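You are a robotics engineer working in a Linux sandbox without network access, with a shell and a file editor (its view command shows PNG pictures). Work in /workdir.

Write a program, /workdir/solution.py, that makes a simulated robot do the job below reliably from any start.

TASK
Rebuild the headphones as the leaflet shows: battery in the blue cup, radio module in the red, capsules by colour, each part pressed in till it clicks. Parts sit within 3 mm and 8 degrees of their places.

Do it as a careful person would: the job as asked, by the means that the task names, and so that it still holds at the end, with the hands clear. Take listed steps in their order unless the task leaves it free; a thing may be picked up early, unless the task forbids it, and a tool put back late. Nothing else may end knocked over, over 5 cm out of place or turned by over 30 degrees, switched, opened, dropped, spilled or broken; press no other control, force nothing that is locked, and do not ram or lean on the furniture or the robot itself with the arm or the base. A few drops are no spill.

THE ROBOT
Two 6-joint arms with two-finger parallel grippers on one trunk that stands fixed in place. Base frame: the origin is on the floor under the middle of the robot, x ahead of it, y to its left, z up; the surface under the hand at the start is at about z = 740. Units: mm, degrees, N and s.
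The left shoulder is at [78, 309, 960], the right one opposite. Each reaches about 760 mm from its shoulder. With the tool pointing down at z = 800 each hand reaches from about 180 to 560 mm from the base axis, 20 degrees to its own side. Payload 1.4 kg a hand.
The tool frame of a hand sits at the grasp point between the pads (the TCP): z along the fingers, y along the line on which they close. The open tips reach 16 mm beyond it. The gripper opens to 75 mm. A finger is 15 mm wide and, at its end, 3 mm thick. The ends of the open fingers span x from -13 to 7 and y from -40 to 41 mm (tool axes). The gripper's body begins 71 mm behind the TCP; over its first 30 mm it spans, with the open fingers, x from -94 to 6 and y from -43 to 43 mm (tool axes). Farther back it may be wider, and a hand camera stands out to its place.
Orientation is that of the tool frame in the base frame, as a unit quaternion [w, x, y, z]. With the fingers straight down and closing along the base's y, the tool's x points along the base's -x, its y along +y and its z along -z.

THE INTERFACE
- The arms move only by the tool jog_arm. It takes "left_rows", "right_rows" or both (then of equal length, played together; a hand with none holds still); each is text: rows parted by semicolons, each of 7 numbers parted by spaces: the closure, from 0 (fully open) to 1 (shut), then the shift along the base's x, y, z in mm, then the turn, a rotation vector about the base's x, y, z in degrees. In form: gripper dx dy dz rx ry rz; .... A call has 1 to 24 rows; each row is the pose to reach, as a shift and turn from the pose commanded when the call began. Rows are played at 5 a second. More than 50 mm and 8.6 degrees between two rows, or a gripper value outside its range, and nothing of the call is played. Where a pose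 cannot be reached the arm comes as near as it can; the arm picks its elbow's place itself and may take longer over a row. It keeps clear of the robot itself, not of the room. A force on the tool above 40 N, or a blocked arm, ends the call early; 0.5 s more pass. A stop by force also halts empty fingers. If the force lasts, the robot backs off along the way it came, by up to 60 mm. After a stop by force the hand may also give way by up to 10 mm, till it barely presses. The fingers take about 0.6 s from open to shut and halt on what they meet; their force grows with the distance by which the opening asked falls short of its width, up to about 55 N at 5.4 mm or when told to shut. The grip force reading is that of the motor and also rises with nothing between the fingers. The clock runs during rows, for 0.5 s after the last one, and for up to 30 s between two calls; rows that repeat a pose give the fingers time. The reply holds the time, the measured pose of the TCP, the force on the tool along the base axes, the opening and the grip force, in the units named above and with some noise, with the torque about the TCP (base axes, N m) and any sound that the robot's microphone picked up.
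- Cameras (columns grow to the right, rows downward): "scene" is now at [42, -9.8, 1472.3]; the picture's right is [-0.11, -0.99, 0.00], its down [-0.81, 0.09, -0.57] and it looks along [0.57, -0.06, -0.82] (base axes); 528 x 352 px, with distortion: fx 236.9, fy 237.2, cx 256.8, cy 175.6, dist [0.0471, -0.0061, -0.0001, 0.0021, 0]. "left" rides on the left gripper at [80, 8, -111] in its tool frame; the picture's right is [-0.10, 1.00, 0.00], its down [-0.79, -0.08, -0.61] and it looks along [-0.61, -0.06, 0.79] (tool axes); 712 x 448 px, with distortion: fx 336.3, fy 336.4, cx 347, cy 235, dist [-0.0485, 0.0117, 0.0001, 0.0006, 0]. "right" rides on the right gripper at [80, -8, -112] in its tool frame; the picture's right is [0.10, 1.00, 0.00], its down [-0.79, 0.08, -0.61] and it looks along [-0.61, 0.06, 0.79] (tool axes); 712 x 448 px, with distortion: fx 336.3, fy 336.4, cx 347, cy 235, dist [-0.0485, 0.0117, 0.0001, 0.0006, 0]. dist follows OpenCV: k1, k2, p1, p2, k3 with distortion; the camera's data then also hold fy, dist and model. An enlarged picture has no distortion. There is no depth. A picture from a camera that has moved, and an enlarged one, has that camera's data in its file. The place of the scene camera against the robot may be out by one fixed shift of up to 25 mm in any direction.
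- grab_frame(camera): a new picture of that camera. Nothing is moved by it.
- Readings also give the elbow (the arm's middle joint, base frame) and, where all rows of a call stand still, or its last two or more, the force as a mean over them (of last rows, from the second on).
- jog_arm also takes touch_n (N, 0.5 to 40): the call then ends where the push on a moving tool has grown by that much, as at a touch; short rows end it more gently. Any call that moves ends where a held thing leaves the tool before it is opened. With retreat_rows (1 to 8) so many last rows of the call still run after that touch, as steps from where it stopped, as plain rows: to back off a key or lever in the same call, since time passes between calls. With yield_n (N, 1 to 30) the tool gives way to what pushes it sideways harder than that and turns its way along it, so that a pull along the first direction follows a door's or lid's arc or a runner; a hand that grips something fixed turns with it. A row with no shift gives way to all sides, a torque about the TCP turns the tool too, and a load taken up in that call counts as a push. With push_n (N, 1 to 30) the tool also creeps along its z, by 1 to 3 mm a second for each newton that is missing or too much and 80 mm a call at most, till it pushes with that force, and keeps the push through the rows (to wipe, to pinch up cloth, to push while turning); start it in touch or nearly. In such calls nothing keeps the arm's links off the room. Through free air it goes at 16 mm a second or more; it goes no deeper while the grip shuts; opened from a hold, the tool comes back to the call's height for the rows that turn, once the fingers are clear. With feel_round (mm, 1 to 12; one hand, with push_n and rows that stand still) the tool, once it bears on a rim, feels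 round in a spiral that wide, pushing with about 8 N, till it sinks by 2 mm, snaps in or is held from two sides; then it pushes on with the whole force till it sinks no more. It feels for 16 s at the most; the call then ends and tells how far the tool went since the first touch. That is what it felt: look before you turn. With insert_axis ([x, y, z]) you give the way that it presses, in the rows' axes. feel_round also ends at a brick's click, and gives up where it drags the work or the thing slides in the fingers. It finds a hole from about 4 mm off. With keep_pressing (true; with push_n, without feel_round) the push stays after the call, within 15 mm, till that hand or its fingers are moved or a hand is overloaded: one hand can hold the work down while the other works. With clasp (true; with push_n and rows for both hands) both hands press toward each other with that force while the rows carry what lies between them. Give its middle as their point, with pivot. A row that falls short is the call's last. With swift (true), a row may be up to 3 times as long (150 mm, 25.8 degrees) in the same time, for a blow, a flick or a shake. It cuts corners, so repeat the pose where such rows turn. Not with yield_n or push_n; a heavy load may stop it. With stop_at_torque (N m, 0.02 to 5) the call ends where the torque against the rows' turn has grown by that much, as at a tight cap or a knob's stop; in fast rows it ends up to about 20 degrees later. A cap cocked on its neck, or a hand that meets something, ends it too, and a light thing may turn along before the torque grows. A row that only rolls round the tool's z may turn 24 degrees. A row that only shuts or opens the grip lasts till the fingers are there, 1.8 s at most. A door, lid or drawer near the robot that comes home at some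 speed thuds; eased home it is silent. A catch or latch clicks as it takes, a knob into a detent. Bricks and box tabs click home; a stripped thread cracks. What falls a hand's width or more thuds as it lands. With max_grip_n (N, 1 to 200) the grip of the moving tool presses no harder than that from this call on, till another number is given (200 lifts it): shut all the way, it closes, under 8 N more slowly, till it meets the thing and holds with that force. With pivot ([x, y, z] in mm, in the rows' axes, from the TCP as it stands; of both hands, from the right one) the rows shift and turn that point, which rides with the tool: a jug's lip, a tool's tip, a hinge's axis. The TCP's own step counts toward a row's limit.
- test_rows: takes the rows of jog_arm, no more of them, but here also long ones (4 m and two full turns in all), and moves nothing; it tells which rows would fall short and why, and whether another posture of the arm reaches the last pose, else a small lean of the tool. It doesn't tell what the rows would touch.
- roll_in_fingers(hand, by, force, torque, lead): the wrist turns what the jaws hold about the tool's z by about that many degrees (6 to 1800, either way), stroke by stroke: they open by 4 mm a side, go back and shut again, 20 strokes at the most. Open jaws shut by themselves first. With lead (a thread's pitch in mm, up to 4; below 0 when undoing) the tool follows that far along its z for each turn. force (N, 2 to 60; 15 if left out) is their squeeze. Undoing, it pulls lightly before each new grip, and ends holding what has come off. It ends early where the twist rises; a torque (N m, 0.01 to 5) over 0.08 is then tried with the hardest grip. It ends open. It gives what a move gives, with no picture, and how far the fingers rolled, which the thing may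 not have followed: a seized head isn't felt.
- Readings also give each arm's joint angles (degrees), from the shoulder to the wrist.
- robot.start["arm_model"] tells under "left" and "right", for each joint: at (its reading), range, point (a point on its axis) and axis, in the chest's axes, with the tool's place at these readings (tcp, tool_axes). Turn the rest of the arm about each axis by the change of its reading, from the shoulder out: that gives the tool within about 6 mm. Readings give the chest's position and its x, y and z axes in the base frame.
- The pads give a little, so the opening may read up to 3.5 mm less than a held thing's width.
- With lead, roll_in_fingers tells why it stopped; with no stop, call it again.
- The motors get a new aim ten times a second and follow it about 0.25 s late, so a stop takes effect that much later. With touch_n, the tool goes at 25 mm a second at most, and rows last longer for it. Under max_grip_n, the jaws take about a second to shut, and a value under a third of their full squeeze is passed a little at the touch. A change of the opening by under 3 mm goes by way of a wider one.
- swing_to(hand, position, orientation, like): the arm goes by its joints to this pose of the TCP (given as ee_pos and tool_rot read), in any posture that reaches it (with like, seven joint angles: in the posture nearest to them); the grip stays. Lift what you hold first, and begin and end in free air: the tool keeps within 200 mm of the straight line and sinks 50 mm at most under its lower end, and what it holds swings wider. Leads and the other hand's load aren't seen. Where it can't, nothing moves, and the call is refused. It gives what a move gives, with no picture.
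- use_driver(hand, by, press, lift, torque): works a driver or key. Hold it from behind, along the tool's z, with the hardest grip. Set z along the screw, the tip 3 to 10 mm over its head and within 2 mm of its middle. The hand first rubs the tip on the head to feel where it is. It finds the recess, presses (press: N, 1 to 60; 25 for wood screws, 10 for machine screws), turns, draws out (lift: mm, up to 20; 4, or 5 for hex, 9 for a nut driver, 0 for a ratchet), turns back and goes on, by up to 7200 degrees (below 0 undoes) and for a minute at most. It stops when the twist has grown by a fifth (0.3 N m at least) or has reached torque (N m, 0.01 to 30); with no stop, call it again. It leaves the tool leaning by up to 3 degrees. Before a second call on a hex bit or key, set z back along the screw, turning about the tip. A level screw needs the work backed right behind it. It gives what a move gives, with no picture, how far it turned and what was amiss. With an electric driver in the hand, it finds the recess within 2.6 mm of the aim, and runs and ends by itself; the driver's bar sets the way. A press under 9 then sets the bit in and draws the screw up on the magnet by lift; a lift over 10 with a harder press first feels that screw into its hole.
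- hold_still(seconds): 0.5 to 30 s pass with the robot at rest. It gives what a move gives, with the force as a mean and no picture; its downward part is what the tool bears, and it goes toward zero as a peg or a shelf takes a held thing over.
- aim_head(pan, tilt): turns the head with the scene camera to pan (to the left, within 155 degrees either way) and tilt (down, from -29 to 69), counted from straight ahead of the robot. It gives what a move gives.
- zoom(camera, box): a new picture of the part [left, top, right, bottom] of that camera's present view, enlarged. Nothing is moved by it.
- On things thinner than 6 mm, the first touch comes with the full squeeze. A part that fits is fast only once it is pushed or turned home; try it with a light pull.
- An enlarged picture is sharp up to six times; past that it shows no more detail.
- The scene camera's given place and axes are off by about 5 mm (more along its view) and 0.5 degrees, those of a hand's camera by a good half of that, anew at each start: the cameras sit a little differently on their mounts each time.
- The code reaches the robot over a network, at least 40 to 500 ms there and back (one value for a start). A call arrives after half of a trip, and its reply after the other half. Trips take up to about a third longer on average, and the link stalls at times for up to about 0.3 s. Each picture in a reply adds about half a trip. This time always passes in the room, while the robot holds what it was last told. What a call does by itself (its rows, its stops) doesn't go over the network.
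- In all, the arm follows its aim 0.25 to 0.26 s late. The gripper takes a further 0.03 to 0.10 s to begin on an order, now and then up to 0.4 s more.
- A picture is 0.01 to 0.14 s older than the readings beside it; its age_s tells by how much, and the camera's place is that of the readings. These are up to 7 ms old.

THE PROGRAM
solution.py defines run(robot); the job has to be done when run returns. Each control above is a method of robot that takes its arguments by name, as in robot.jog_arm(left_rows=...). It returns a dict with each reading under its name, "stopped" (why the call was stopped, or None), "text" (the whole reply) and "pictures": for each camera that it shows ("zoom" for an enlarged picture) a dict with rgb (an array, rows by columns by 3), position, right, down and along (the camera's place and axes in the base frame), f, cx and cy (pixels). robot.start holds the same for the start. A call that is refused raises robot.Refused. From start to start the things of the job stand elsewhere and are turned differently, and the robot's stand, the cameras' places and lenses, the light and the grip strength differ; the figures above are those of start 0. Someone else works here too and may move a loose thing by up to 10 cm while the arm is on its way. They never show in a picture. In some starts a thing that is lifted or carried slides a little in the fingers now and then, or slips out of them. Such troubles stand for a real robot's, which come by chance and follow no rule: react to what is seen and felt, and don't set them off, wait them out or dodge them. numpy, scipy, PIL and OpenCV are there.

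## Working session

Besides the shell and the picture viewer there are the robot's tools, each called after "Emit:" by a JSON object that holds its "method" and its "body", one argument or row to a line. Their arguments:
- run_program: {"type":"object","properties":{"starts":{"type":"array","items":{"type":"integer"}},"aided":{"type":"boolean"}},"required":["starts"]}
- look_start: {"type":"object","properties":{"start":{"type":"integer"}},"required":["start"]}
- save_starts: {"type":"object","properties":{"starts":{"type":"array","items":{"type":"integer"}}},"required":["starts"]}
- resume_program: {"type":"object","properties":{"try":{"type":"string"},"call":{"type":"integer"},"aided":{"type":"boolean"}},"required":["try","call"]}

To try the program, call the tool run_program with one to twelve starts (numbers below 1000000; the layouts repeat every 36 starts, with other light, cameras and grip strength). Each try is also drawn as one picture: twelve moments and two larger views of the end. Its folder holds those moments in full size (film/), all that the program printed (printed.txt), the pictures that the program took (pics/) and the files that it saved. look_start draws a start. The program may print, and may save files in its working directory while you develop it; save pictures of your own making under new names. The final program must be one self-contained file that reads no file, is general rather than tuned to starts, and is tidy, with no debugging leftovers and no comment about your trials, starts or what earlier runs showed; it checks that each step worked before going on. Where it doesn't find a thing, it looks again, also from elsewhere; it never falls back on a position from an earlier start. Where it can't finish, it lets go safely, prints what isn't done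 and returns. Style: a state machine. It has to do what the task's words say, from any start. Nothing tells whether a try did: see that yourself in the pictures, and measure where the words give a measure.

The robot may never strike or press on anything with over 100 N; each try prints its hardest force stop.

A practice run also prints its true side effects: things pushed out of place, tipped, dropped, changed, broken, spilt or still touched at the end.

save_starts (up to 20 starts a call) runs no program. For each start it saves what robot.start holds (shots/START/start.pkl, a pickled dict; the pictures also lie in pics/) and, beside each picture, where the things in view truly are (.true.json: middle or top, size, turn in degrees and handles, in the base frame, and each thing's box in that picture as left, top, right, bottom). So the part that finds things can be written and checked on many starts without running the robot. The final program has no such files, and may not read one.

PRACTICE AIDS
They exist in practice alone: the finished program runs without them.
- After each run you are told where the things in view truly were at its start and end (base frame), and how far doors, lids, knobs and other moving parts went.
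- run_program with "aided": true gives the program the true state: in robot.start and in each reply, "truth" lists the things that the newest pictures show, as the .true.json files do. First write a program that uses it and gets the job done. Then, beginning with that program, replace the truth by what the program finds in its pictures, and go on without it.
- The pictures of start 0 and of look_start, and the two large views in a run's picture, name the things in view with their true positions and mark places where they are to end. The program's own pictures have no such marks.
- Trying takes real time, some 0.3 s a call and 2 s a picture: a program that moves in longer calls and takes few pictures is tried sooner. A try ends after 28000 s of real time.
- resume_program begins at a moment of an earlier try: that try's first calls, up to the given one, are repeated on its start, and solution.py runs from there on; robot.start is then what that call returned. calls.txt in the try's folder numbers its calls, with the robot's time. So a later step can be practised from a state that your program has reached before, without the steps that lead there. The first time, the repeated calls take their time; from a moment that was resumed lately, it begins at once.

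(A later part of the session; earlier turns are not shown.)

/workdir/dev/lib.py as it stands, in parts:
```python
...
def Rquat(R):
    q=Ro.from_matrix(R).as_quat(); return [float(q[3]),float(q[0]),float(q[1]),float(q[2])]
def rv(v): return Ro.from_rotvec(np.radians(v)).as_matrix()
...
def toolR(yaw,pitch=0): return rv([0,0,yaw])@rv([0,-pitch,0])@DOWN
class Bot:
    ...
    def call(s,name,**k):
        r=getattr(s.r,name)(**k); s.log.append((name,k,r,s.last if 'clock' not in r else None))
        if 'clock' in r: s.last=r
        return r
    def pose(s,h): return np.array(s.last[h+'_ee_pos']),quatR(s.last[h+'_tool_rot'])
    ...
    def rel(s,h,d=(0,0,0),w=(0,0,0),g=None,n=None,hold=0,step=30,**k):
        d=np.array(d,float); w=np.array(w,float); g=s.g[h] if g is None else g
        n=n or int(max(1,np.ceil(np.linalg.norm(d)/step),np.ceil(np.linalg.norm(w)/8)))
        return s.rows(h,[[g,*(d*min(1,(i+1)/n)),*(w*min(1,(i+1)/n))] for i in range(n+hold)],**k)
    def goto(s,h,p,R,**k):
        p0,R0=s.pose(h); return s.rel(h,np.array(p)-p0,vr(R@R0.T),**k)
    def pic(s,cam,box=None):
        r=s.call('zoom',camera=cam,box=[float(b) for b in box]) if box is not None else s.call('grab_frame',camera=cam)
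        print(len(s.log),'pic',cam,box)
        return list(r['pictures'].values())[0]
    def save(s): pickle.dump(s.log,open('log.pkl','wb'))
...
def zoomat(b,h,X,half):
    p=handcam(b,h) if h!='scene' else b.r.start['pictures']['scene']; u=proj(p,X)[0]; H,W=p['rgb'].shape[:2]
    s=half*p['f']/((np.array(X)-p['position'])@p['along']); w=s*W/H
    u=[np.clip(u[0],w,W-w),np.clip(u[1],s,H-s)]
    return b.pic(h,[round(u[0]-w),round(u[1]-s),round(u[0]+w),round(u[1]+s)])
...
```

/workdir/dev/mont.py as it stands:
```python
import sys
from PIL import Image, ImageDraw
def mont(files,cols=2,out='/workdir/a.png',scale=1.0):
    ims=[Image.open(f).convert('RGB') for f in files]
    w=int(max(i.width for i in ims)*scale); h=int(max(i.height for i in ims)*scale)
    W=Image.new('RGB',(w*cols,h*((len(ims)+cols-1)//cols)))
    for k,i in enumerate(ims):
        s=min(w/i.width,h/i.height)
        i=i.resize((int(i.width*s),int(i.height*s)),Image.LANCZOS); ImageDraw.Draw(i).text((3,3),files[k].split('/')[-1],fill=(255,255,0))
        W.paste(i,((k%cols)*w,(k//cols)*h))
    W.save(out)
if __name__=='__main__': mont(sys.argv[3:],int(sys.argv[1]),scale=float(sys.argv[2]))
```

Emit:
{"method": "run_program", "body": {
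  "starts": [0],
  "aided": true
}}

```text
start 0: the program ran to its end; ended at 100 s after 92 calls; force stops 0; side effects: none; picture: runs/007_start0/film.png
truly, at the start (base frame, mm): bare headphone frame middle [492.0, -20.0, 753.0], turned -84.0 degrees; headphone battery middle [446.0, 140.0, 746.0], turned 76.0 degrees; radio module middle [340.0, -41.0, 746.0], turned 5.0 degrees; baffle ring middle [427.0, 242.0, 748.0], turned 85.0 degrees; blue speaker capsule middle [324.0, 166.0, 748.0], turned 100.0 degrees; ear pad middle [588.0, 228.0, 753.0], turned -101.0 degrees; baffle ring middle [302.0, -152.0, 748.0], turned 174.0 degrees; red speaker capsule middle [304.0, -260.0, 748.0], turned -129.0 degrees; ear pad middle [564.0, -249.0, 753.0], turned -158.0 degrees; headband cushion middle [289.0, 63.0, 753.0], turned 115.0 degrees; wheelhouse roof middle [445.0, -422.0, 751.0], turned -70.0 degrees; blue tape gun middle [464.0, 399.0, 769.0], turned 10.0 degrees; brown carton right bottom flap middle [360.0, 610.0, 744.0], turned to -0.0 degrees (shut 90.0, open 0.0); brown carton back bottom flap middle [356.0, 640.0, 751.0], turned to 0.0 degrees (shut 90.0, open 0.0); wheelhouse middle [430.0, -495.0, 755.0], turned -105.0 degrees; brown carton right wall middle [440.0, 610.0, 744.0], turned to 2.0 degrees (shut 90.0, open 0.0)
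truly, at the end (base frame, mm): bare headphone frame middle [565.0, -126.0, 753.0], turned -129.0 degrees; headphone battery middle [446.0, 140.0, 746.0], turned 76.0 degrees; radio module middle [340.0, -41.0, 746.0], turned 5.0 degrees; baffle ring middle [427.0, 242.0, 748.0], turned 85.0 degrees; blue speaker capsule middle [324.0, 166.0, 748.0], turned 100.0 degrees; ear pad middle [588.0, 228.0, 753.0], turned -101.0 degrees; baffle ring middle [291.0, -133.0, 748.0], turned -164.0 degrees; red speaker capsule middle [304.0, -256.0, 748.0], turned -128.0 degrees; ear pad middle [564.0, -278.0, 753.0], turned -157.0 degrees; headband cushion middle [289.0, 63.0, 753.0], turned 115.0 degrees; blue tape gun middle [464.0, 399.0, 769.0], turned 10.0 degrees; wheelhouse roof middle [445.0, -422.0, 751.0], turned -70.0 degrees; headphone leaflet middle [766.0, -40.0, 873.0], turned -88.0 degrees; deckhouse middle [575.0, -465.0, 755.0], turned -28.0 degrees; wheelhouse middle [430.0, -495.0, 755.0], turned -105.0 degrees; brown carton right bottom flap middle [360.0, 610.0, 744.0], turned to -0.0 degrees (shut 90.0, open 0.0)
truly, parts that move: brown carton right bottom flap turns from 90 (shut) to 0 (open) degrees: -0 at the start, -0 to -0 on the way, -0 at the end; brown carton back bottom flap turns from 90 (shut) to 0 (open) degrees: 0 at the start, 0 to 0 on the way, 0 at the end; brown carton right wall turns from 90 (shut) to 0 (open) degrees: 2 at the start, 2 to 2 on the way, 2 at the end
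 0.0, 57.8, 45.1, 92.5, 9.9]  
74 [0.35 0.   0.   0.   0.   0.   0.  ] 80.0 [ 568.9 -205.2  772.9] [  0.   -15.74   0.34] F [0.8, -0.3, 1.1] T [0.01, 0.04, -0.02] o 49.1 0.1 [10.6, 61.7, 0.0, 57.9, 44.9, 92.9, 10.0]  
75 [ 0.35  0.    0.   60.    0.    0.    0.  ] 81.5 [ 566.6 -205.9  823.5] [ -0.11 -14.93   0.23] F [-5.5, -1.8, -1.4] T [0.01, -0.05, 0.03] o 49.1 0.1 [10.6, 58.8, 0.0, 51.7, 54.8, 92.9, 9.9]  
76 [0. 0. 0. 0. 0. 0. 0.] 82.5 [ 566.9 -205.2  824.7] [  0.   -14.95   0.34] F [-1.0, 0.1, -0.3] T [0.03, -0.03, 0.04] o 75.2 0.0 [10.6, 58.8, 0.0, 51.5, 55.0, 92.7, 10.0]  
77  83.7 [327.1 300.6 897.3] [ 0.    0.92 -0.34] F [-5.5, -0.3, -2.5] T [-0.05, -0.01, -0.03] o 74.9 0.1 [0.0, 12.2, 0.0, 110.2, 58.4, 90.0, -0.5]  
78  84.8 [ 442.  -118.3  815.9] [-0.11  0.23  0.46] F [-5.4, -2.3, 0.5] T [0.06, -0.04, 0.1] o 75.2 0.1 [23.1, 50.2, 0.0, 70.3, 59.7, 90.0, 22.7]  
79 [0.5 0.  0.  0.  0.  0.  0. ] 85.8 [ 441.1 -118.8  815.2] [-0.11  0.34  0.46] F [2.1, 2.1, -0.1] T [0.0, 0.01, 0.0] o 38.0 0.1 [23.1, 50.1, 0.0, 70.8, 59.4, 90.0, 22.7]  
80 [  0.5    1.9   -2.2  -47.2    0.11  -0.34  -0.46] 88.0 [ 445.1 -122.   775.2] [ 0.34 -0.46 -0.23] F [-1.0, 0.5, 0.9] T [0.01, -0.02, -0.05] o 38.0 0.0 [22.5, 53.3, 0.0, 74.4, 51.8, 89.9, 22.7]  
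81 pic right None
82 [1. 0. 0. 0. 0. 0. 0.] 90.2 [ 444.9 -122.2  773.3] [ 0.46 -0.57 -0.57] F [1.4, 0.7, 0.5] T [-0.01, 0.02, -0.04] o 4.1 55.3 [22.4, 53.2, 0.0, 74.9, 51.2, 89.8, 23.0]  
83 pic right None
84 [ 1.  0.  0. 35.  0.  0.  0.] 92.7 [ 439.8 -126.   797. ] [-0.92  0.8  -0.46] F [0.4, 0.1, -2.4] T [-0.12, 0.06, 0.01] o 4.1 55.2 [22.5, 51.4, 0.0, 72.8, 56.9, 90.5, 23.0]  
85 pic right None
86 pic scene [170, 130, 340, 243]
87 [  1.  10. -45.   0.   0.   0. -35.] 95.1 [ 449.1 -169.9  799. ] [ -1.28   0.58 -35.16] F [2.1, 0.9, -2.2] T [-0.07, 0.11, 0.03] o 4.1 55.3 [14.1, 46.7, 0.0, 81.0, 53.5, 90.7, 49.3]  
88 pic scene [170, 130, 340, 243]
89 [  1.   0.   0. -35.   0.   0.   0.] 97.3 [ 455.8 -167.1  774. ] [  0.35  -0.93 -35.27] F [-0.6, -0.3, 0.7] T [0.06, 0.04, 0.03] o 4.1 55.0 [14.1, 48.7, 0.0, 83.2, 47.1, 90.2, 49.3]  
90 [0.5 0.  0.  0.  0.  0.  0. ] 99.0 [ 454.8 -167.5  772.4] [  0.23  -0.7  -35.27] F [-2.1, -0.3, 0.6] T [0.0, 0.04, 0.0] o 36.8 0.0 [14.0, 49.0, 0.0, 83.2, 47.1, 90.2, 49.3]  
91 [ 0.5  0.   0.  80.   0.   0.   0. ] 100.2 [ 454.2 -168.4  845.3] [ -0.12  -0.12 -35.28] F [6.5, 1.9, -1.0] T [0.01, -0.06, 0.01] o 36.8 0.0 [13.9, 42.9, 0.0, 76.4, 60.6, 90.2, 49.2]  
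92 pic scene [170, 130, 340, 243]
```

```bash
cd /workdir; d=$(ls -d runs/* | tail -1); echo $d; python3 dev/mont.py 3 0.75 $(ls $d/pics/*zoom.png); grep -v pic $d/printed.txt | cut -c1-220 | head -30
```

```text
runs/007_start0
1  1.5 [332.1 147.6 902.7] [ -0.48  -1.2  -59.74] F [2.7, -2.5, 1.0] T [0.0, 0.04, 0.03] o 74.9 0.0 [32.7, 18.2, 0.0, 100.9, 59.7, 89.7, -26.9]  
2  2.6 [380.6  29.1 858.1] [-29.1  -38.04 -70.92] F [4.8, -2.1, -1.2] T [0.04, 0.1, 0.06] o 74.9 0.1 [32.3, 18.1, 0.0, 120.5, 5.3, 61.6, -33.2]  
3  3.7 [ 399.2 -109.8  903.7] [0.46 0.11 0.23] F [-1.3, -0.9, -0.7] T [0.07, -0.02, 0.07] o 75.0 0.1 [26.2, 36.4, 0.0, 73.9, 69.6, 89.5, 26.0]  
6  6.3 [ 399.5 -111.6  903.2] [ 0.13  0.51 89.51] F [-4.5, -2.5, -1.3] T [0.04, -0.03, -0.06] o 75.0 0.1 [34.3, 33.2, 0.0, 79.2, 68.1, 89.9, -55.2]  
9 [1. 0. 0. 0. 0. 0. 0.] 9.5 [ 399.7 -111.2  903.7] [ 0.13  0.38 89.68] F [0.6, 0.0, 0.2] T [-0.04, 0.01, 0.0] o 0.1 38.2 [34.4, 33.1, 0.0, 79.2, 68.1, 90.0, -55.3]  
10  10.3 [ 399.7 -111.2  903.7] [ 0.13  0.38 89.68] F [0.1, -0.7, -0.2] T [0.01, -0.01, -0.01] o 0.1 38.6 [34.4, 33.1, 0.0, 79.2, 68.1, 90.0, -55.3]  
13  13.0 [ 398.8 -109.1  906.1] [ 0.34 -0.34  0.23] F [-2.3, -1.3, -0.3] T [0.0, -0.02, 0.08] o 0.1 38.6 [26.5, 36.0, 0.0, 73.8, 69.7, 89.9, 26.2]  
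16 [0. 0. 0. 0. 0. 0. 0.] 16.2 [ 399.8 -109.   905.4] [ 0.23 -0.11  0.11] F [1.1, 0.3, 1.0] T [0.02, 0.03, 0.0] o 75.0 0.1 [26.4, 36.5, 0.0, 73.3, 70.0, 89.9, 26.3]  
17  17.5 [ 303.7 -147.4  815.1] [ 0.23  0.   -0.11] F [3.0, 1.6, -0.6] T [-0.03, 0.05, 0.04] o 75.0 0.1 [27.9, 22.6, 0.0, 117.2, 40.2, 89.9, 27.9]  
18 [0. 0. 0. 0. 0. 0. 0.] 18.3 [ 301.9 -148.   815.3] [ 0.11  0.23 -0.11] F [1.7, 0.2, 0.1] T [-0.03, 0.04, 0.01] o 75.0 0.0 [27.9, 22.4, 0.0, 117.5, 40.3, 89.9, 28.0]  
20 [  0.     0.1    1.   -49.3   -0.11  -0.23   0.11] 21.1 [ 302.6 -146.1  769.4] [ 0.23 -0.46  0.  ] F [0.3, 0.0, 1.9] T [0.08, -0.04, -0.02] o 75.0 0.0 [28.2, 28.9, 0.0, 120.7, 29.9, 90.1, 28.3]  
22 [1. 0. 0. 0. 0. 0. 0.] 23.5 [ 302.9 -143.4  771.5] [ 0.8  -0.34 -0.11] F [-1.0, -0.5, 3.0] T [0.02, 0.1, -0.01] o 0.0 43.0 [28.3, 28.7, 0.0, 120.4, 30.3, 89.4, 28.4]  
24 [ 1.  0.  0. 60.  0.  0.  0.] 25.1 [ 301.7 -145.8  824.1] [ 0.23  0.46 -0.23] F [-0.5, 1.2, -2.0] T [0.06, 0.0, 0.0] o 0.0 42.4 [28.1, 21.6, 0.0, 116.2, 42.5, 89.6, 28.3]  
26  26.7 [ 397.8 -108.   905.8] [0.34 0.   0.  ] F [-6.5, -3.2, -2.4] T [0.06, -0.02, -0.07] o 0.0 42.8 [26.5, 36.2, 0.0, 73.7, 70.0, 89.6, 26.6]  
29  29.3 [ 400.3 -110.8  903.5] [ 0.25  0.25 89.68] F [7.5, 5.6, 1.2] T [-0.09, 0.02, -0.1] o 0.0 42.5 [34.3, 33.1, 0.0, 79.2, 68.0, 89.8, -55.4]  
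32  32.1 [ 302.6 -145.8  815.4] [-0.11  0.11  0.23] F [4.4, 2.9, 0.0] T [-0.01, 0.05, 0.03] o 0.0 42.3 [28.4, 22.7, 0.0, 116.9, 40.5, 90.0, 28.1]  
33 [  1.    -0.6   -1.2  -49.4    0.11  -0.11  -0.23] 34.6 [ 301.9 -146.3  771.7] [ 0.11 -0.34  0.  ] F [0.2, 0.3, 2.7] T [-0.05, 0.0, -0.01] o 0.0 42.8 [28.2, 28.6, 0.0, 120.6, 30.5, 90.0, 28.3]  
34 [0. 0. 0. 0. 0. 0. 0.] 36.4 [ 300.5 -148.3  772.2] [ 0.    0.23 -0.11] F [0.3, -2.0, 4.8] T [0.08, 0.03, 0.01] o 74.6 0.0 [28.0, 28.5, 0.0, 120.6, 31.0, 89.9, 28.1]  
35 [ 0.  0.  0. 60.  0.  0.  0.] 37.8 [ 299.3 -149.1  823.5] [-0.11  0.34 -0.23] F [-1.6, -1.8, -2.1] T [0.03, -0.04, -0.04] o 74.7 0.0 [28.0, 21.0, 0.0, 117.3, 42.1, 89.9, 28.2]  
36 [0. 0. 0. 0. 0. 0. 0.] 38.7 [ 299.2 -148.7  823.3] [-0.11  0.34 -0.11] F [0.5, -0.8, -0.5] T [0.01, -0.01, 0.03] o 74.7 0.0 [28.1, 21.0, 0.0, 117.3, 42.0, 89.9, 28.2]  
37  39.7 [ 304.5 -255.4  810.4] [-0.23  0.11 -0.23] F [0.7, 0.4, 0.2] T [-0.02, 0.0, -0.05] o 74.7 0.0 [8.9, 17.3, 0.0, 126.2, 36.6, 90.1, 9.0]  
38 [0. 0. 0. 0. 0. 0. 0.] 40.6 [ 304.2 -255.6  810.5] [-0.23  0.23 -0.23] F [1.5, 1.0, 0.0] T [-0.05, 0.0, -0.02] o 74.7 0.0 [8.8, 17.3, 0.0, 126.2, 36.7, 90.2, 9.1]  
40 [  0.    -0.2    0.6  -48.5    0.23  -0.23   0.23] 43.2 [ 304.  -255.4  764.2] [ 0.11 -0.46  0.11] F [-0.1, 1.0, 0.4] T [-0.05, 0.01, -0.01] o 74.7 0.1 [8.8, 24.6, 0.0, 129.9, 25.1, 89.9, 8.7]  
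42 [1. 0. 0. 0. 0. 0. 0.] 45.3 [ 303.6 -254.9  764.4] [ 0.   -0.46  0.23] F [0.1, -1.6, 0.8] T [0.03, -0.02, 0.03] o 40.1 55.4 [9.0, 24.6, 0.0, 129.9, 25.2, 90.0, 8.8]  
44 [ 1.  0.  0. 60.  0.  0.  0.] 46.9 [ 301.4 -255.1  823. ] [0.   0.11 0.23] F [-2.9, -1.2, -0.9] T [0.05, -0.04, 0.02] o 40.1 54.8 [9.0, 14.9, 0.0, 125.9, 39.3, 90.0, 8.8]  
46  48.6 [ 398.4 -109.8  905.5] [0.34 0.   0.46] F [-9.0, -5.7, -1.3] T [0.03, -0.04, 0.07] o 40.1 55.3 [26.4, 36.2, 0.0, 73.8, 69.8, 89.7, 25.9]  
49  51.3 [ 400.2 -110.6  903.2] [ 0.13  0.38 89.84] F [3.7, 1.7, -0.7] T [-0.05, 0.02, -0.05] o 40.1 54.7 [34.4, 33.2, 0.0, 79.2, 68.0, 89.9, -55.5]  
52  54.0 [ 305.1 -254.4  811.4] [-0.23  0.    0.23] F [5.7, 0.7, -1.1] T [0.0, 0.06, 0.1] o 40.1 54.9 [9.1, 17.2, 0.0, 126.0, 36.8, 90.2, 8.8]  
53 [  1.    -1.1   -0.6  -49.4    0.23   0.    -0.23] 56.5 [ 303.9 -255.4  765.3] [ 0.34 -0.23  0.  ] F [-0.3, 0.3, 0.6] T [-0.02, 0.02, 0.0] o 40.1 54.9 [8.7, 24.5, 0.0, 129.6, 25.6, 89.7, 8.7]  
54 [0. 0. 0. 0. 0. 0. 0.] 58.1 [ 303.8 -255.7  764.5] [ 0.34 -0.46  0.  ] F [0.8, 1.1, 0.3] T [0.0, 0.02, -0.01] o 75.1 0.1 [8.6, 24.5, 0.0, 129.9, 25.2, 89.8, 8.7]  
```

View /workdir/a.png

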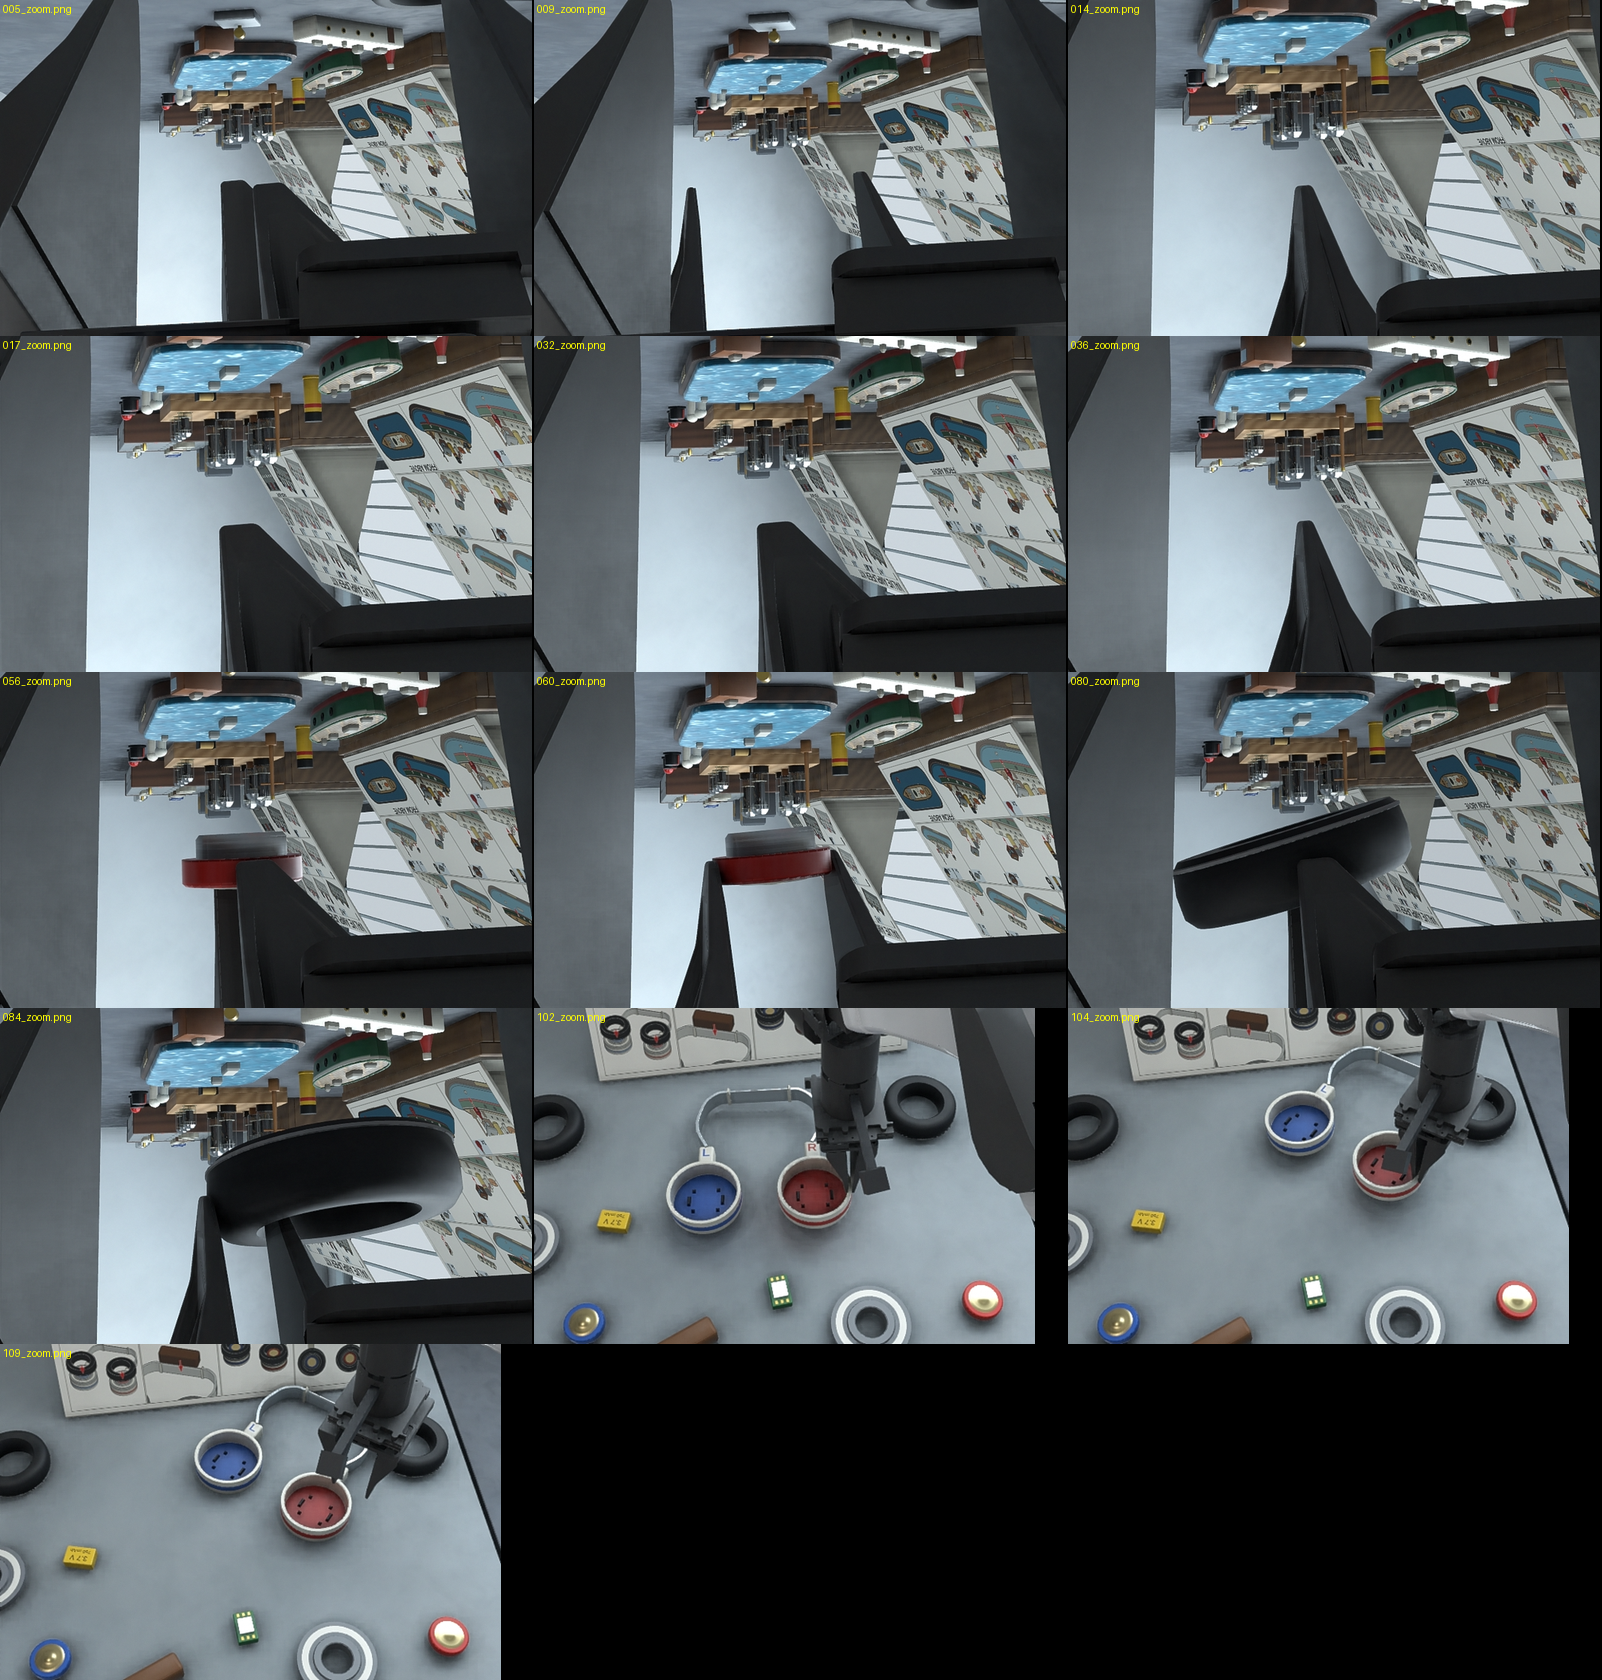

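```bash
cd /workdir; d=$(ls -d runs/* | tail -1); python3 dev/mont.py 3 0.72 $(ls $d/pics/*right.png | tail -n +2 | head -15); grep -v pic $d/printed.txt | cut -c1-200 | sed -n '31,42p'
```

```text
55 [ 0.  0.  0. 60.  0.  0.  0.] 59.6 [ 300.5 -255.   821.5] [ 0.23  0.46 -0.34] F [0.8, -0.7, -1.7] T [0.0, -0.05, 0.05] o 75.1 0.1 [8.8, 15.2, 0.0, 126.0, 39.3, 89.8, 9.2]  
56 [0. 0. 0. 0. 0. 0. 0.] 60.4 [ 300.6 -255.1  821.4] [ 0.23  0.46 -0.34] F [0.0, -0.4, -1.8] T [0.02, 0.0, -0.01] o 75.1 0.0 [8.8, 15.2, 0.0, 126.0, 39.2, 89.8, 9.1]  
57  62.0 [ 564.8 -210.7  816.9] [  0.11 -15.06   0.  ] F [3.7, 0.6, -0.1] T [0.0, 0.0, -0.07] o 75.1 0.0 [10.0, 57.8, 0.0, 55.1, 52.1, 92.5, 9.7]  
58 [0.35 0.   0.   0.   0.   0.   0.  ] 63.1 [ 564.4 -209.3  814.5] [  0.   -15.17   0.23] F [2.7, 0.7, 0.4] T [-0.01, 0.01, 0.02] o 49.1 0.2 [10.2, 57.9, 0.0, 55.5, 51.6, 92.6, 9.7]  
60 [  0.35  -0.4    1.3  -49.5    0.03   0.17  -0.23] 65.7 [ 564.3 -207.4  769.9] [  0.11 -15.4   -0.11] F [-1.4, -0.9, 0.8] T [-0.03, 0.01, 0.03] o 49.1 0.0 [10.4, 61.0, 0.0, 60.0, 43.9, 92.6, 10.2] 
62 [1. 0. 0. 0. 0. 0. 0.] 67.8 [ 563.8 -207.7  769.6] [  0.11 -15.17  -0.11] F [-3.7, -1.8, 1.3] T [-0.02, -0.03, 0.03] o 20.3 54.8 [10.4, 61.0, 0.0, 60.0, 44.0, 92.6, 10.2]  
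64 [ 1.  0.  0. 60.  0.  0.  0.] 69.4 [ 563.3 -208.7  819.4] [  0.   -14.36  -0.11] F [7.0, 1.6, -1.6] T [0.02, -0.03, -0.02] o 20.3 55.2 [10.3, 58.4, 0.0, 53.3, 54.1, 92.6, 10.1]  
66  70.7 [ 398.4 -106.4  907.2] [ 0.34 -0.11  0.46] F [4.3, 4.0, 0.2] T [0.04, 0.02, 0.03] o 20.1 55.6 [26.8, 36.5, 0.0, 72.9, 70.4, 89.8, 26.4]  
69  73.4 [ 399.8 -111.1  902.5] [ 0.13  0.38 89.84] F [4.7, 3.0, 0.4] T [-0.02, 0.03, -0.09] o 20.4 55.3 [34.4, 33.0, 0.0, 79.5, 67.7, 89.9, -55.5]  
72  75.9 [ 560.7 -211.8  810.9] [  0.   -14.48  -0.23] F [4.4, -0.7, -2.1] T [0.03, 0.03, 0.06] o 20.2 54.7 [10.0, 57.7, 0.0, 56.6, 51.4, 92.6, 9.9]  
73 [  1.     3.3    3.8  -45.9   -0.03  -0.52   0.23] 78.3 [ 568.4 -205.8  773. ] [  0.34 -15.51   0.23] F [-1.3, 0.4, 1.0] T [0.03, 0.05, 0.03] o 20.2 55.1 [10.5, 61.7, 0.0, 57.8, 45.1, 92.5, 9.9]  
74 [0.35 0.   0.   0.   0.   0.   0.  ] 80.0 [ 568.9 -205.2  772.9] [  0.   -15.74   0.34] F [0.8, -0.3, 1.1] T [0.01, 0.04, -0.02] o 49.1 0.1 [10.6, 61.7, 0.0, 57.9, 44.9, 92.9, 10.0]  
```

View /workdir/a.png

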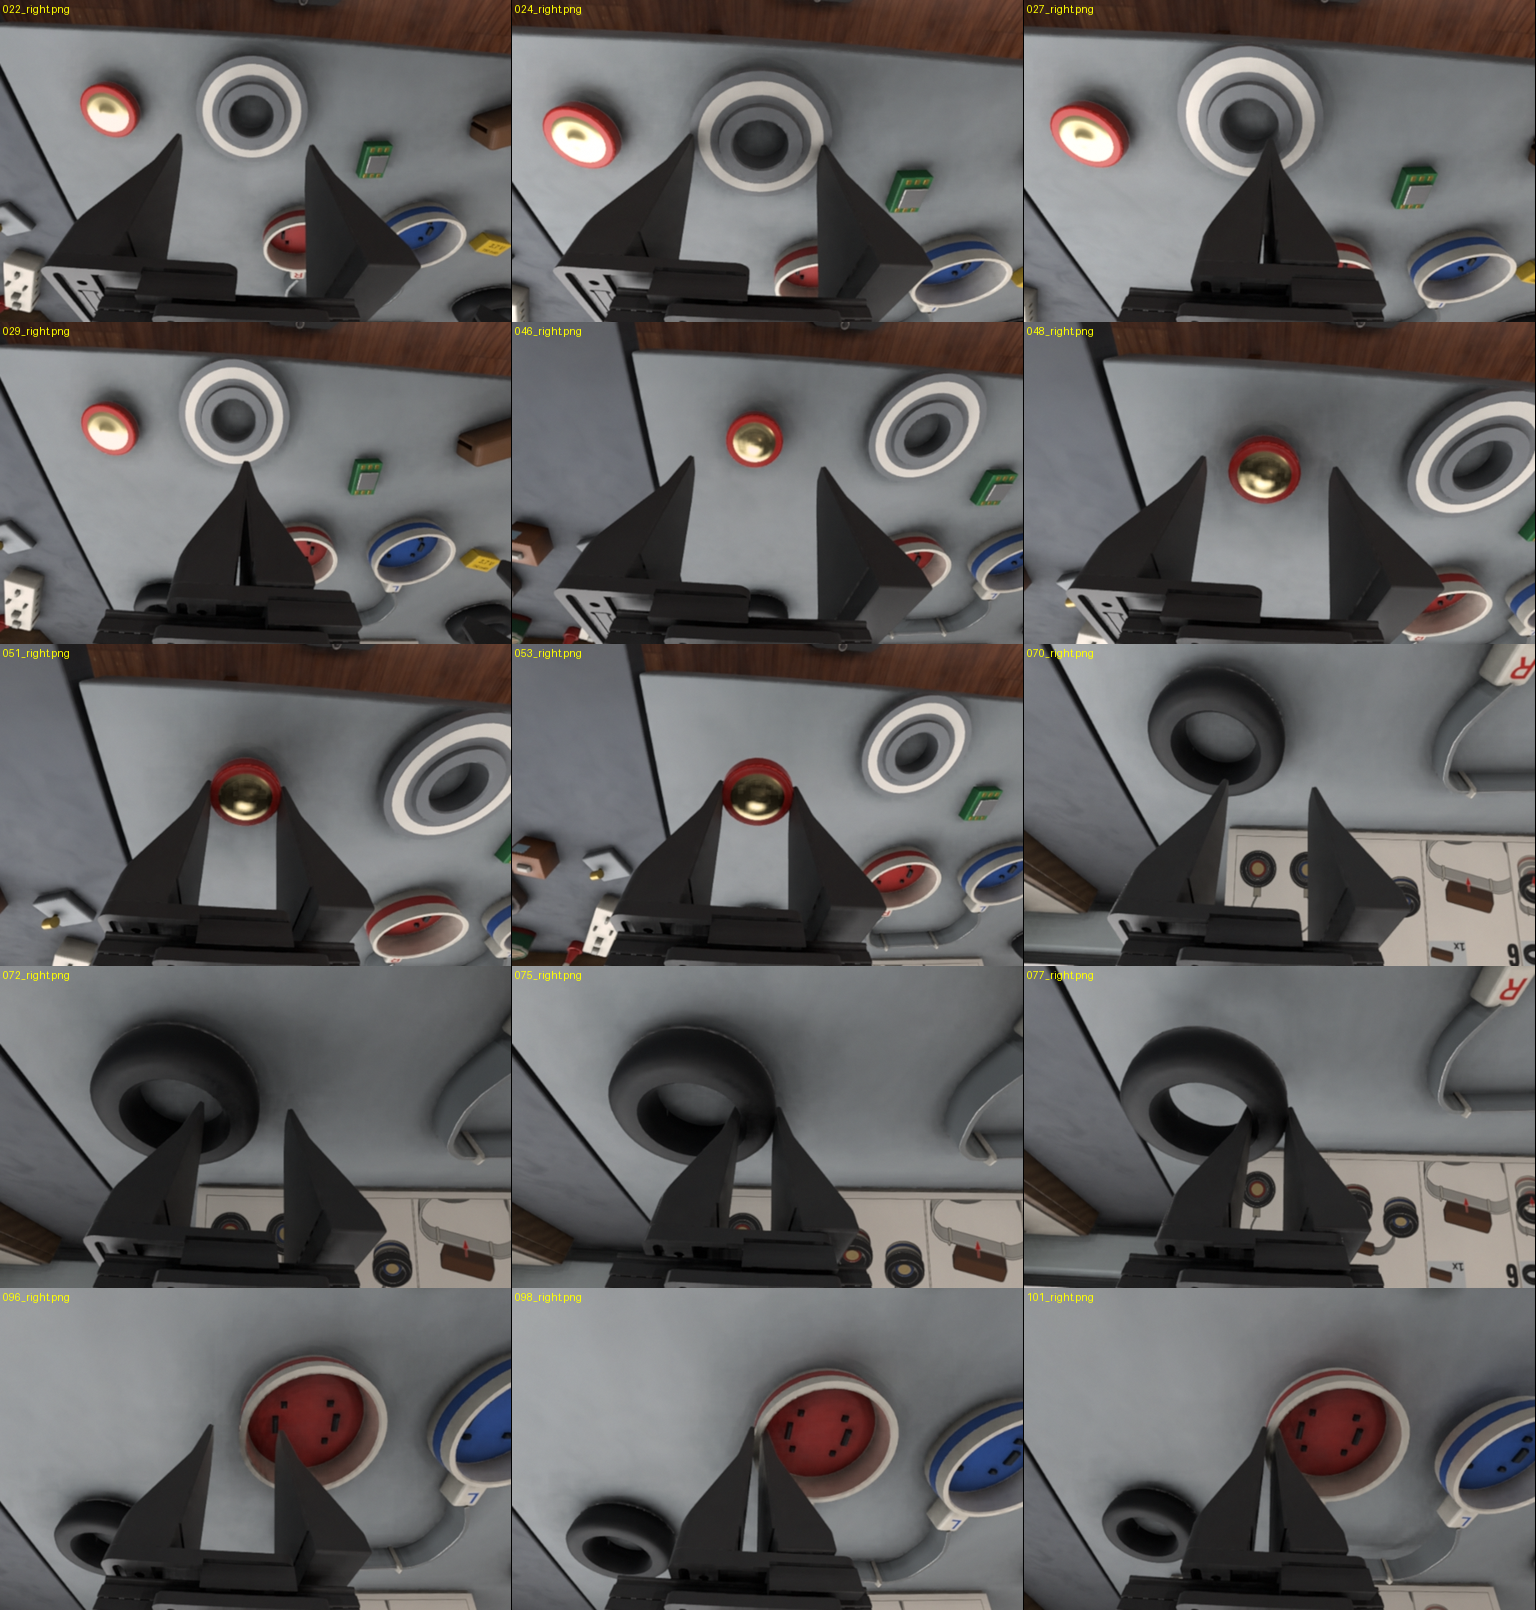

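```bash
cd /workdir; cat > solution.py <<'EOF'
import sys; sys.path.insert(0,'/workdir/dev')
from lib import *
def run(robot):
    b=Bot(robot); b.v=False
    def sw(h,p,R):
        try: b.call('swing_to',hand=h,position=[float(x) for x in p],orientation=Rquat(R)); return True
        except robot.Refused as e: print(e); return False
    def park(): 
        sw('left',[330,150,900],toolR(-60,0)); sw('left',[380,30,850],toolR(-75,45))
    def show(poses,half=45,off=[0,0,-15]):
        for p,R in poses:
            sw('right',p,R); b.call('hold_still',seconds=0.5)
            zoomat(b,'left',b.pose('right')[0]+off,half)
    h='right'
    def grab(X,R,g0,poses,half=45,off=[0,0,-15]):
        X=np.array(X,float)
        sw(h,X+[0,0,50],R); b.rel(h,g=g0); b.goto(h,X,R,step=8,hold=2)
        b.rel(h,g=1,hold=4); b.show(h); b.rel(h,[0,0,60],step=15); b.pic(h)
        show(poses,half,off)
        sw(h,X+[0,0,50],R); b.goto(h,X,R,step=8,hold=2); b.rel(h,g=g0,hold=3); b.rel(h,[0,0,60],step=15); b.rel(h,g=0)
    park()
    grab([302,-152+29+4,760],toolR(0),0.35,[([400,-80,895],toolR(0)),([400,-80,905],rv([25,0,0])@toolR(0))],45,[0,-29,-10])
    grab([564,-249+40,765],toolR(0,15),0.35,[([400,-80,905],toolR(0,15)),([400,-80,905],rv([30,0,0])@toolR(0,15))],45,[0,-36,-15])
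    grab([340,-41+4,760],toolR(5),0.3,[([400,-100,895],toolR(0)),([400,-100,895],toolR(90))],25)
    sw('left',[380,300,900],toolR(0,0))
    X=np.array([289,63+4,768.]); R=toolR(115-90+90-0)
    R=toolR(115)
    sw(h,X+[0,0,50],R); b.goto(h,X,R,step=8,hold=2); b.rel(h,g=1,hold=4); b.show(h); b.rel(h,[0,0,60],step=15); b.pic(h)
    sw(h,[400,-150,905],toolR(90)); park()
    show([([400,-130,905],toolR(100)),([400,-130,905],rv([35,0,0])@toolR(100))],30)
    sw('left',[380,300,900],toolR(0,0))
    sw(h,X+[0,0,50],R); b.goto(h,X,R,step=8,hold=2); b.rel(h,g=0,hold=3); b.rel(h,[0,0,60],step=15)
    # frame views
    for p,R,X,half in (([470,-30,830],toolR(10,10),[436,-25,760],75),([545,-60,815],toolR(20,35),[590,-48,755],25),([470,-85,800],toolR(0,35),[450,-88,755],50),([440,-85,790],toolR(0,0),[443,-88,745],28),([530,-20,835],toolR(20,5),[540,-15,755],75)):
        sw(h,p,R); b.call('hold_still',seconds=0.5); zoomat(b,h,X,half)
    sw(h,[400,-300,900],toolR(0))
    sw('left',[560,90,830],toolR(-50,20)); sw('left',[580,50,815],toolR(-80,35)); b.call('hold_still',seconds=0.5); zoomat(b,'left',[586,0,755],35)
    b.save()
EOF
```

```text
(no output)
```

Emit:
{"method": "run_program", "body": {
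  "starts": [0]
}}

```text
start 0: the program crashed; ended at 46 s after 39 calls; force stops 0; side effects: none; picture: runs/008_start0/film.png
truly, at the start (base frame, mm): bare headphone frame middle [492.0, -20.0, 753.0], turned -84.0 degrees; headphone battery middle [446.0, 140.0, 746.0], turned 76.0 degrees; radio module middle [340.0, -41.0, 746.0], turned 5.0 degrees; baffle ring middle [427.0, 242.0, 748.0], turned 85.0 degrees; blue speaker capsule middle [324.0, 166.0, 748.0], turned 100.0 degrees; ear pad middle [588.0, 228.0, 753.0], turned -101.0 degrees; baffle ring middle [302.0, -152.0, 748.0], turned 174.0 degrees; red speaker capsule middle [304.0, -260.0, 748.0], turned -129.0 degrees; ear pad middle [564.0, -249.0, 753.0], turned -158.0 degrees; headband cushion middle [289.0, 63.0, 753.0], turned 115.0 degrees; wheelhouse roof middle [445.0, -422.0, 751.0], turned -70.0 degrees; blue tape gun middle [464.0, 399.0, 769.0], turned 10.0 degrees; brown carton right bottom flap middle [360.0, 610.0, 744.0], turned to -0.0 degrees (shut 90.0, open 0.0); brown carton back bottom flap middle [356.0, 640.0, 751.0], turned to 0.0 degrees (shut 90.0, open 0.0); wheelhouse middle [430.0, -495.0, 755.0], turned -105.0 degrees; brown carton right wall middle [440.0, 610.0, 744.0], turned to 2.0 degrees (shut 90.0, open 0.0)
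truly, at the end (base frame, mm): bare headphone frame middle [492.0, -20.0, 753.0], turned -84.0 degrees; headphone battery middle [446.0, 140.0, 746.0], turned 76.0 degrees; radio module middle [340.0, -41.0, 746.0], turned 5.0 degrees; baffle ring middle [427.0, 242.0, 748.0], turned 85.0 degrees; blue speaker capsule middle [324.0, 166.0, 748.0], turned 100.0 degrees; ear pad middle [588.0, 228.0, 753.0], turned -101.0 degrees; baffle ring middle [307.0, -154.0, 748.0], turned -178.0 degrees; red speaker capsule middle [304.0, -260.0, 748.0], turned -129.0 degrees; ear pad middle [568.0, -246.0, 753.0], turned -154.0 degrees; headband cushion middle [289.0, 63.0, 753.0], turned 115.0 degrees; wheelhouse roof middle [445.0, -422.0, 751.0], turned -70.0 degrees; deckhouse middle [575.0, -465.0, 755.0], turned -28.0 degrees; headphone leaflet middle [766.0, -40.0, 873.0], turned -88.0 degrees; wheelhouse middle [430.0, -495.0, 755.0], turned -105.0 degrees; model buoy middle [650.0, -540.0, 759.0], turned -90.0 degrees; blue tape gun middle [464.0, 399.0, 769.0], turned 10.0 degrees
truly, parts that move: brown carton right bottom flap turns from 90 (shut) to 0 (open) degrees: -0 at the start, -0 to -0 on the way, -0 at the end; brown carton back bottom flap turns from 90 (shut) to 0 (open) degrees: 0 at the start, 0 to 0 on the way, 0 at the end; brown carton right wall turns from 90 (shut) to 0 (open) degrees: 2 at the start, 2 to 2 on the way, 2 at the end
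6  9.1 [ 302.2 -119.9  760.9] [-0.34 -0.23 -0.23] F [0.2, 0.7, 1.8] T [0.01, -0.05, -0.01] o 27.5 54.6 [32.3, 32.5, 0.0, 117.2, 30.2, 90.4, 32.6]  
8 pic right None
11 pic left [249, 236, 427, 349]
14 pic left [250, 244, 428, 356]
23  30.5 [ 565.6 -209.2  769.3] [ -0.11 -15.29  -0.11] F [3.3, 0.6, 1.3] T [0.01, 0.06, 0.01] o 20.2 54.7 [10.2, 61.4, 0.0, 59.3, 44.2, 92.8, 10.0]  
25 pic right None
28 pic left [248, 244, 424, 355]
31 pic left [252, 242, 426, 351]
it found no way there; nothing moved
Traceback (most recent call last):
  File "solution.py", line 24, in run
    grab([340,-41+4,760],toolR(5),0.3,[([400,-100,895],toolR(0)),([400,-100,895],toolR(90))],25)
    ~~~~^^^^^^^^^^^^^^^^^^^^^^^^^^^^^^^^^^^^^^^^^^^^^^^^^^^^^^^^^^^^^^^^^^^^^^^^^^^^^^^^^^^^^^^^
  File "solution.py", line 17, in grab
    sw(h,X+[0,0,50],R); b.rel(h,g=g0); b.goto(h,X,R,step=8,hold=2)
                                       ~~~~~~^^^^^^^^^^^^^^^^^^^^^
  File "/workdir/dev/lib.py", line 33, in goto
    p0,R0=s.pose(h); return s.rel(h,np.array(p)-p0,vr(R@R0.T),**k)
                            ~~~~~^^^^^^^^^^^^^^^^^^^^^^^^^^^^^^^^^
  File "/workdir/dev/lib.py", line 31, in rel
    return s.rows(h,[[g,*(d*min(1,(i+1)/n)),*(w*min(1,(i+1)/n))] for i in range(n+hold)],**k)
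           ~~~~~~^^^^^^^^^^^^^^^^^^^^^^^^^^^^^^^^^^^^^^^^^^^^^^^^^^^^^^^^^^^^^^^^^^^^^^^^^^^^
  File "/workdir/dev/lib.py", line 25, in rows
    r=s.call('jog_arm',**{h+'_rows':t},**k)
  File "/workdir/dev/lib.py", line 15, in call
    r=getattr(s.r,name)(**k); s.log.append((name,k,r,s.last if 'clock' not in r else None))
Refused: the rows must be a list of 1 to 24 entries
```

```bash
cd /workdir; d=$(ls -d runs/* | tail -1); echo $d; python3 dev/mont.py 3 0.75 $(ls $d/pics/*zoom.png)
```

```text
runs/008_start0
```

View /workdir/a.png

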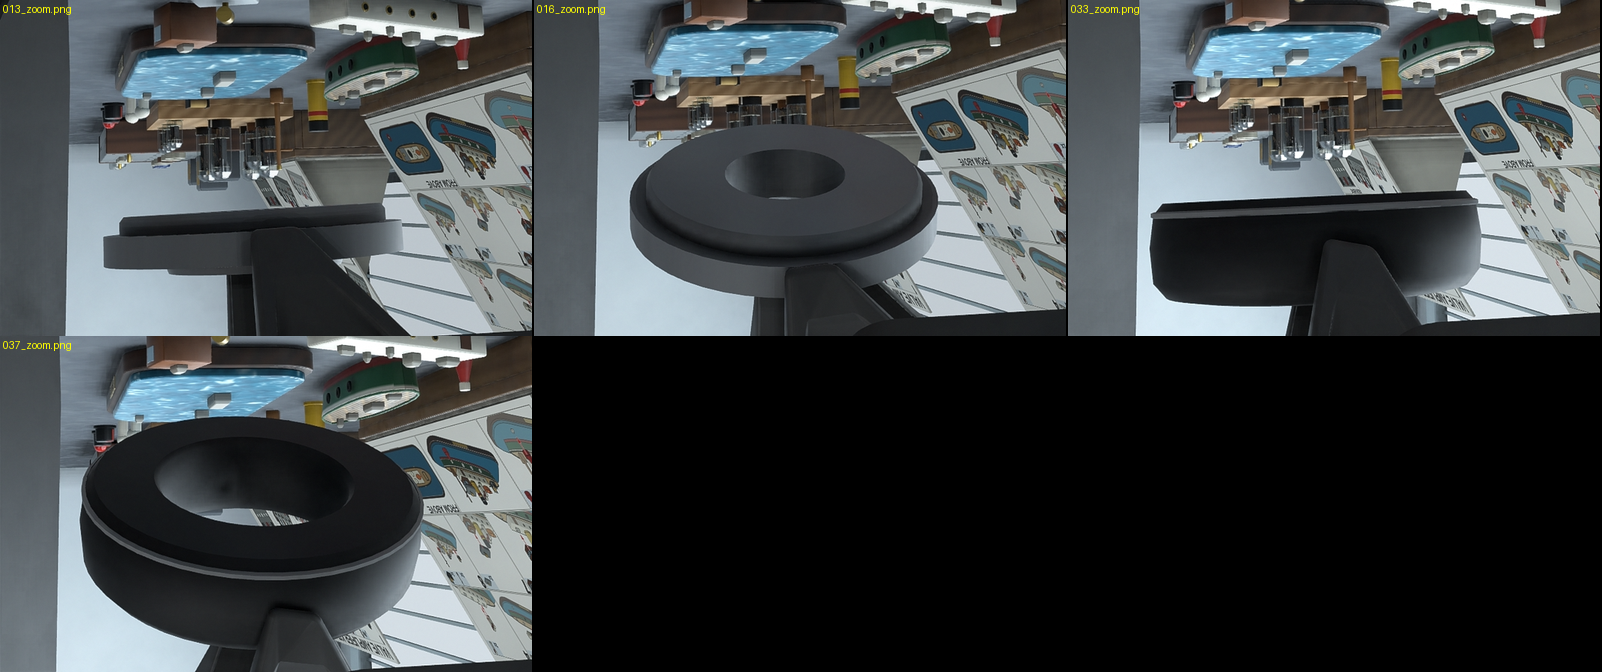

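```bash
cd /workdir; python3 - <<'EOF'
s=open('solution.py').read()
s=s.replace("except robot.Refused as e: print(e); return False","except robot.Refused as e: b.goto(h,p,R); return False")
s=s.replace("    grab([302,","    #grab([302,").replace("    grab([564,","    #grab([564,").replace("    park()\n    #grab","    #grab").replace("    grab([340,-41","    #grab([340,-41")
open('solution.py','w').write(s)
EOF
```

```text
(no output)
```

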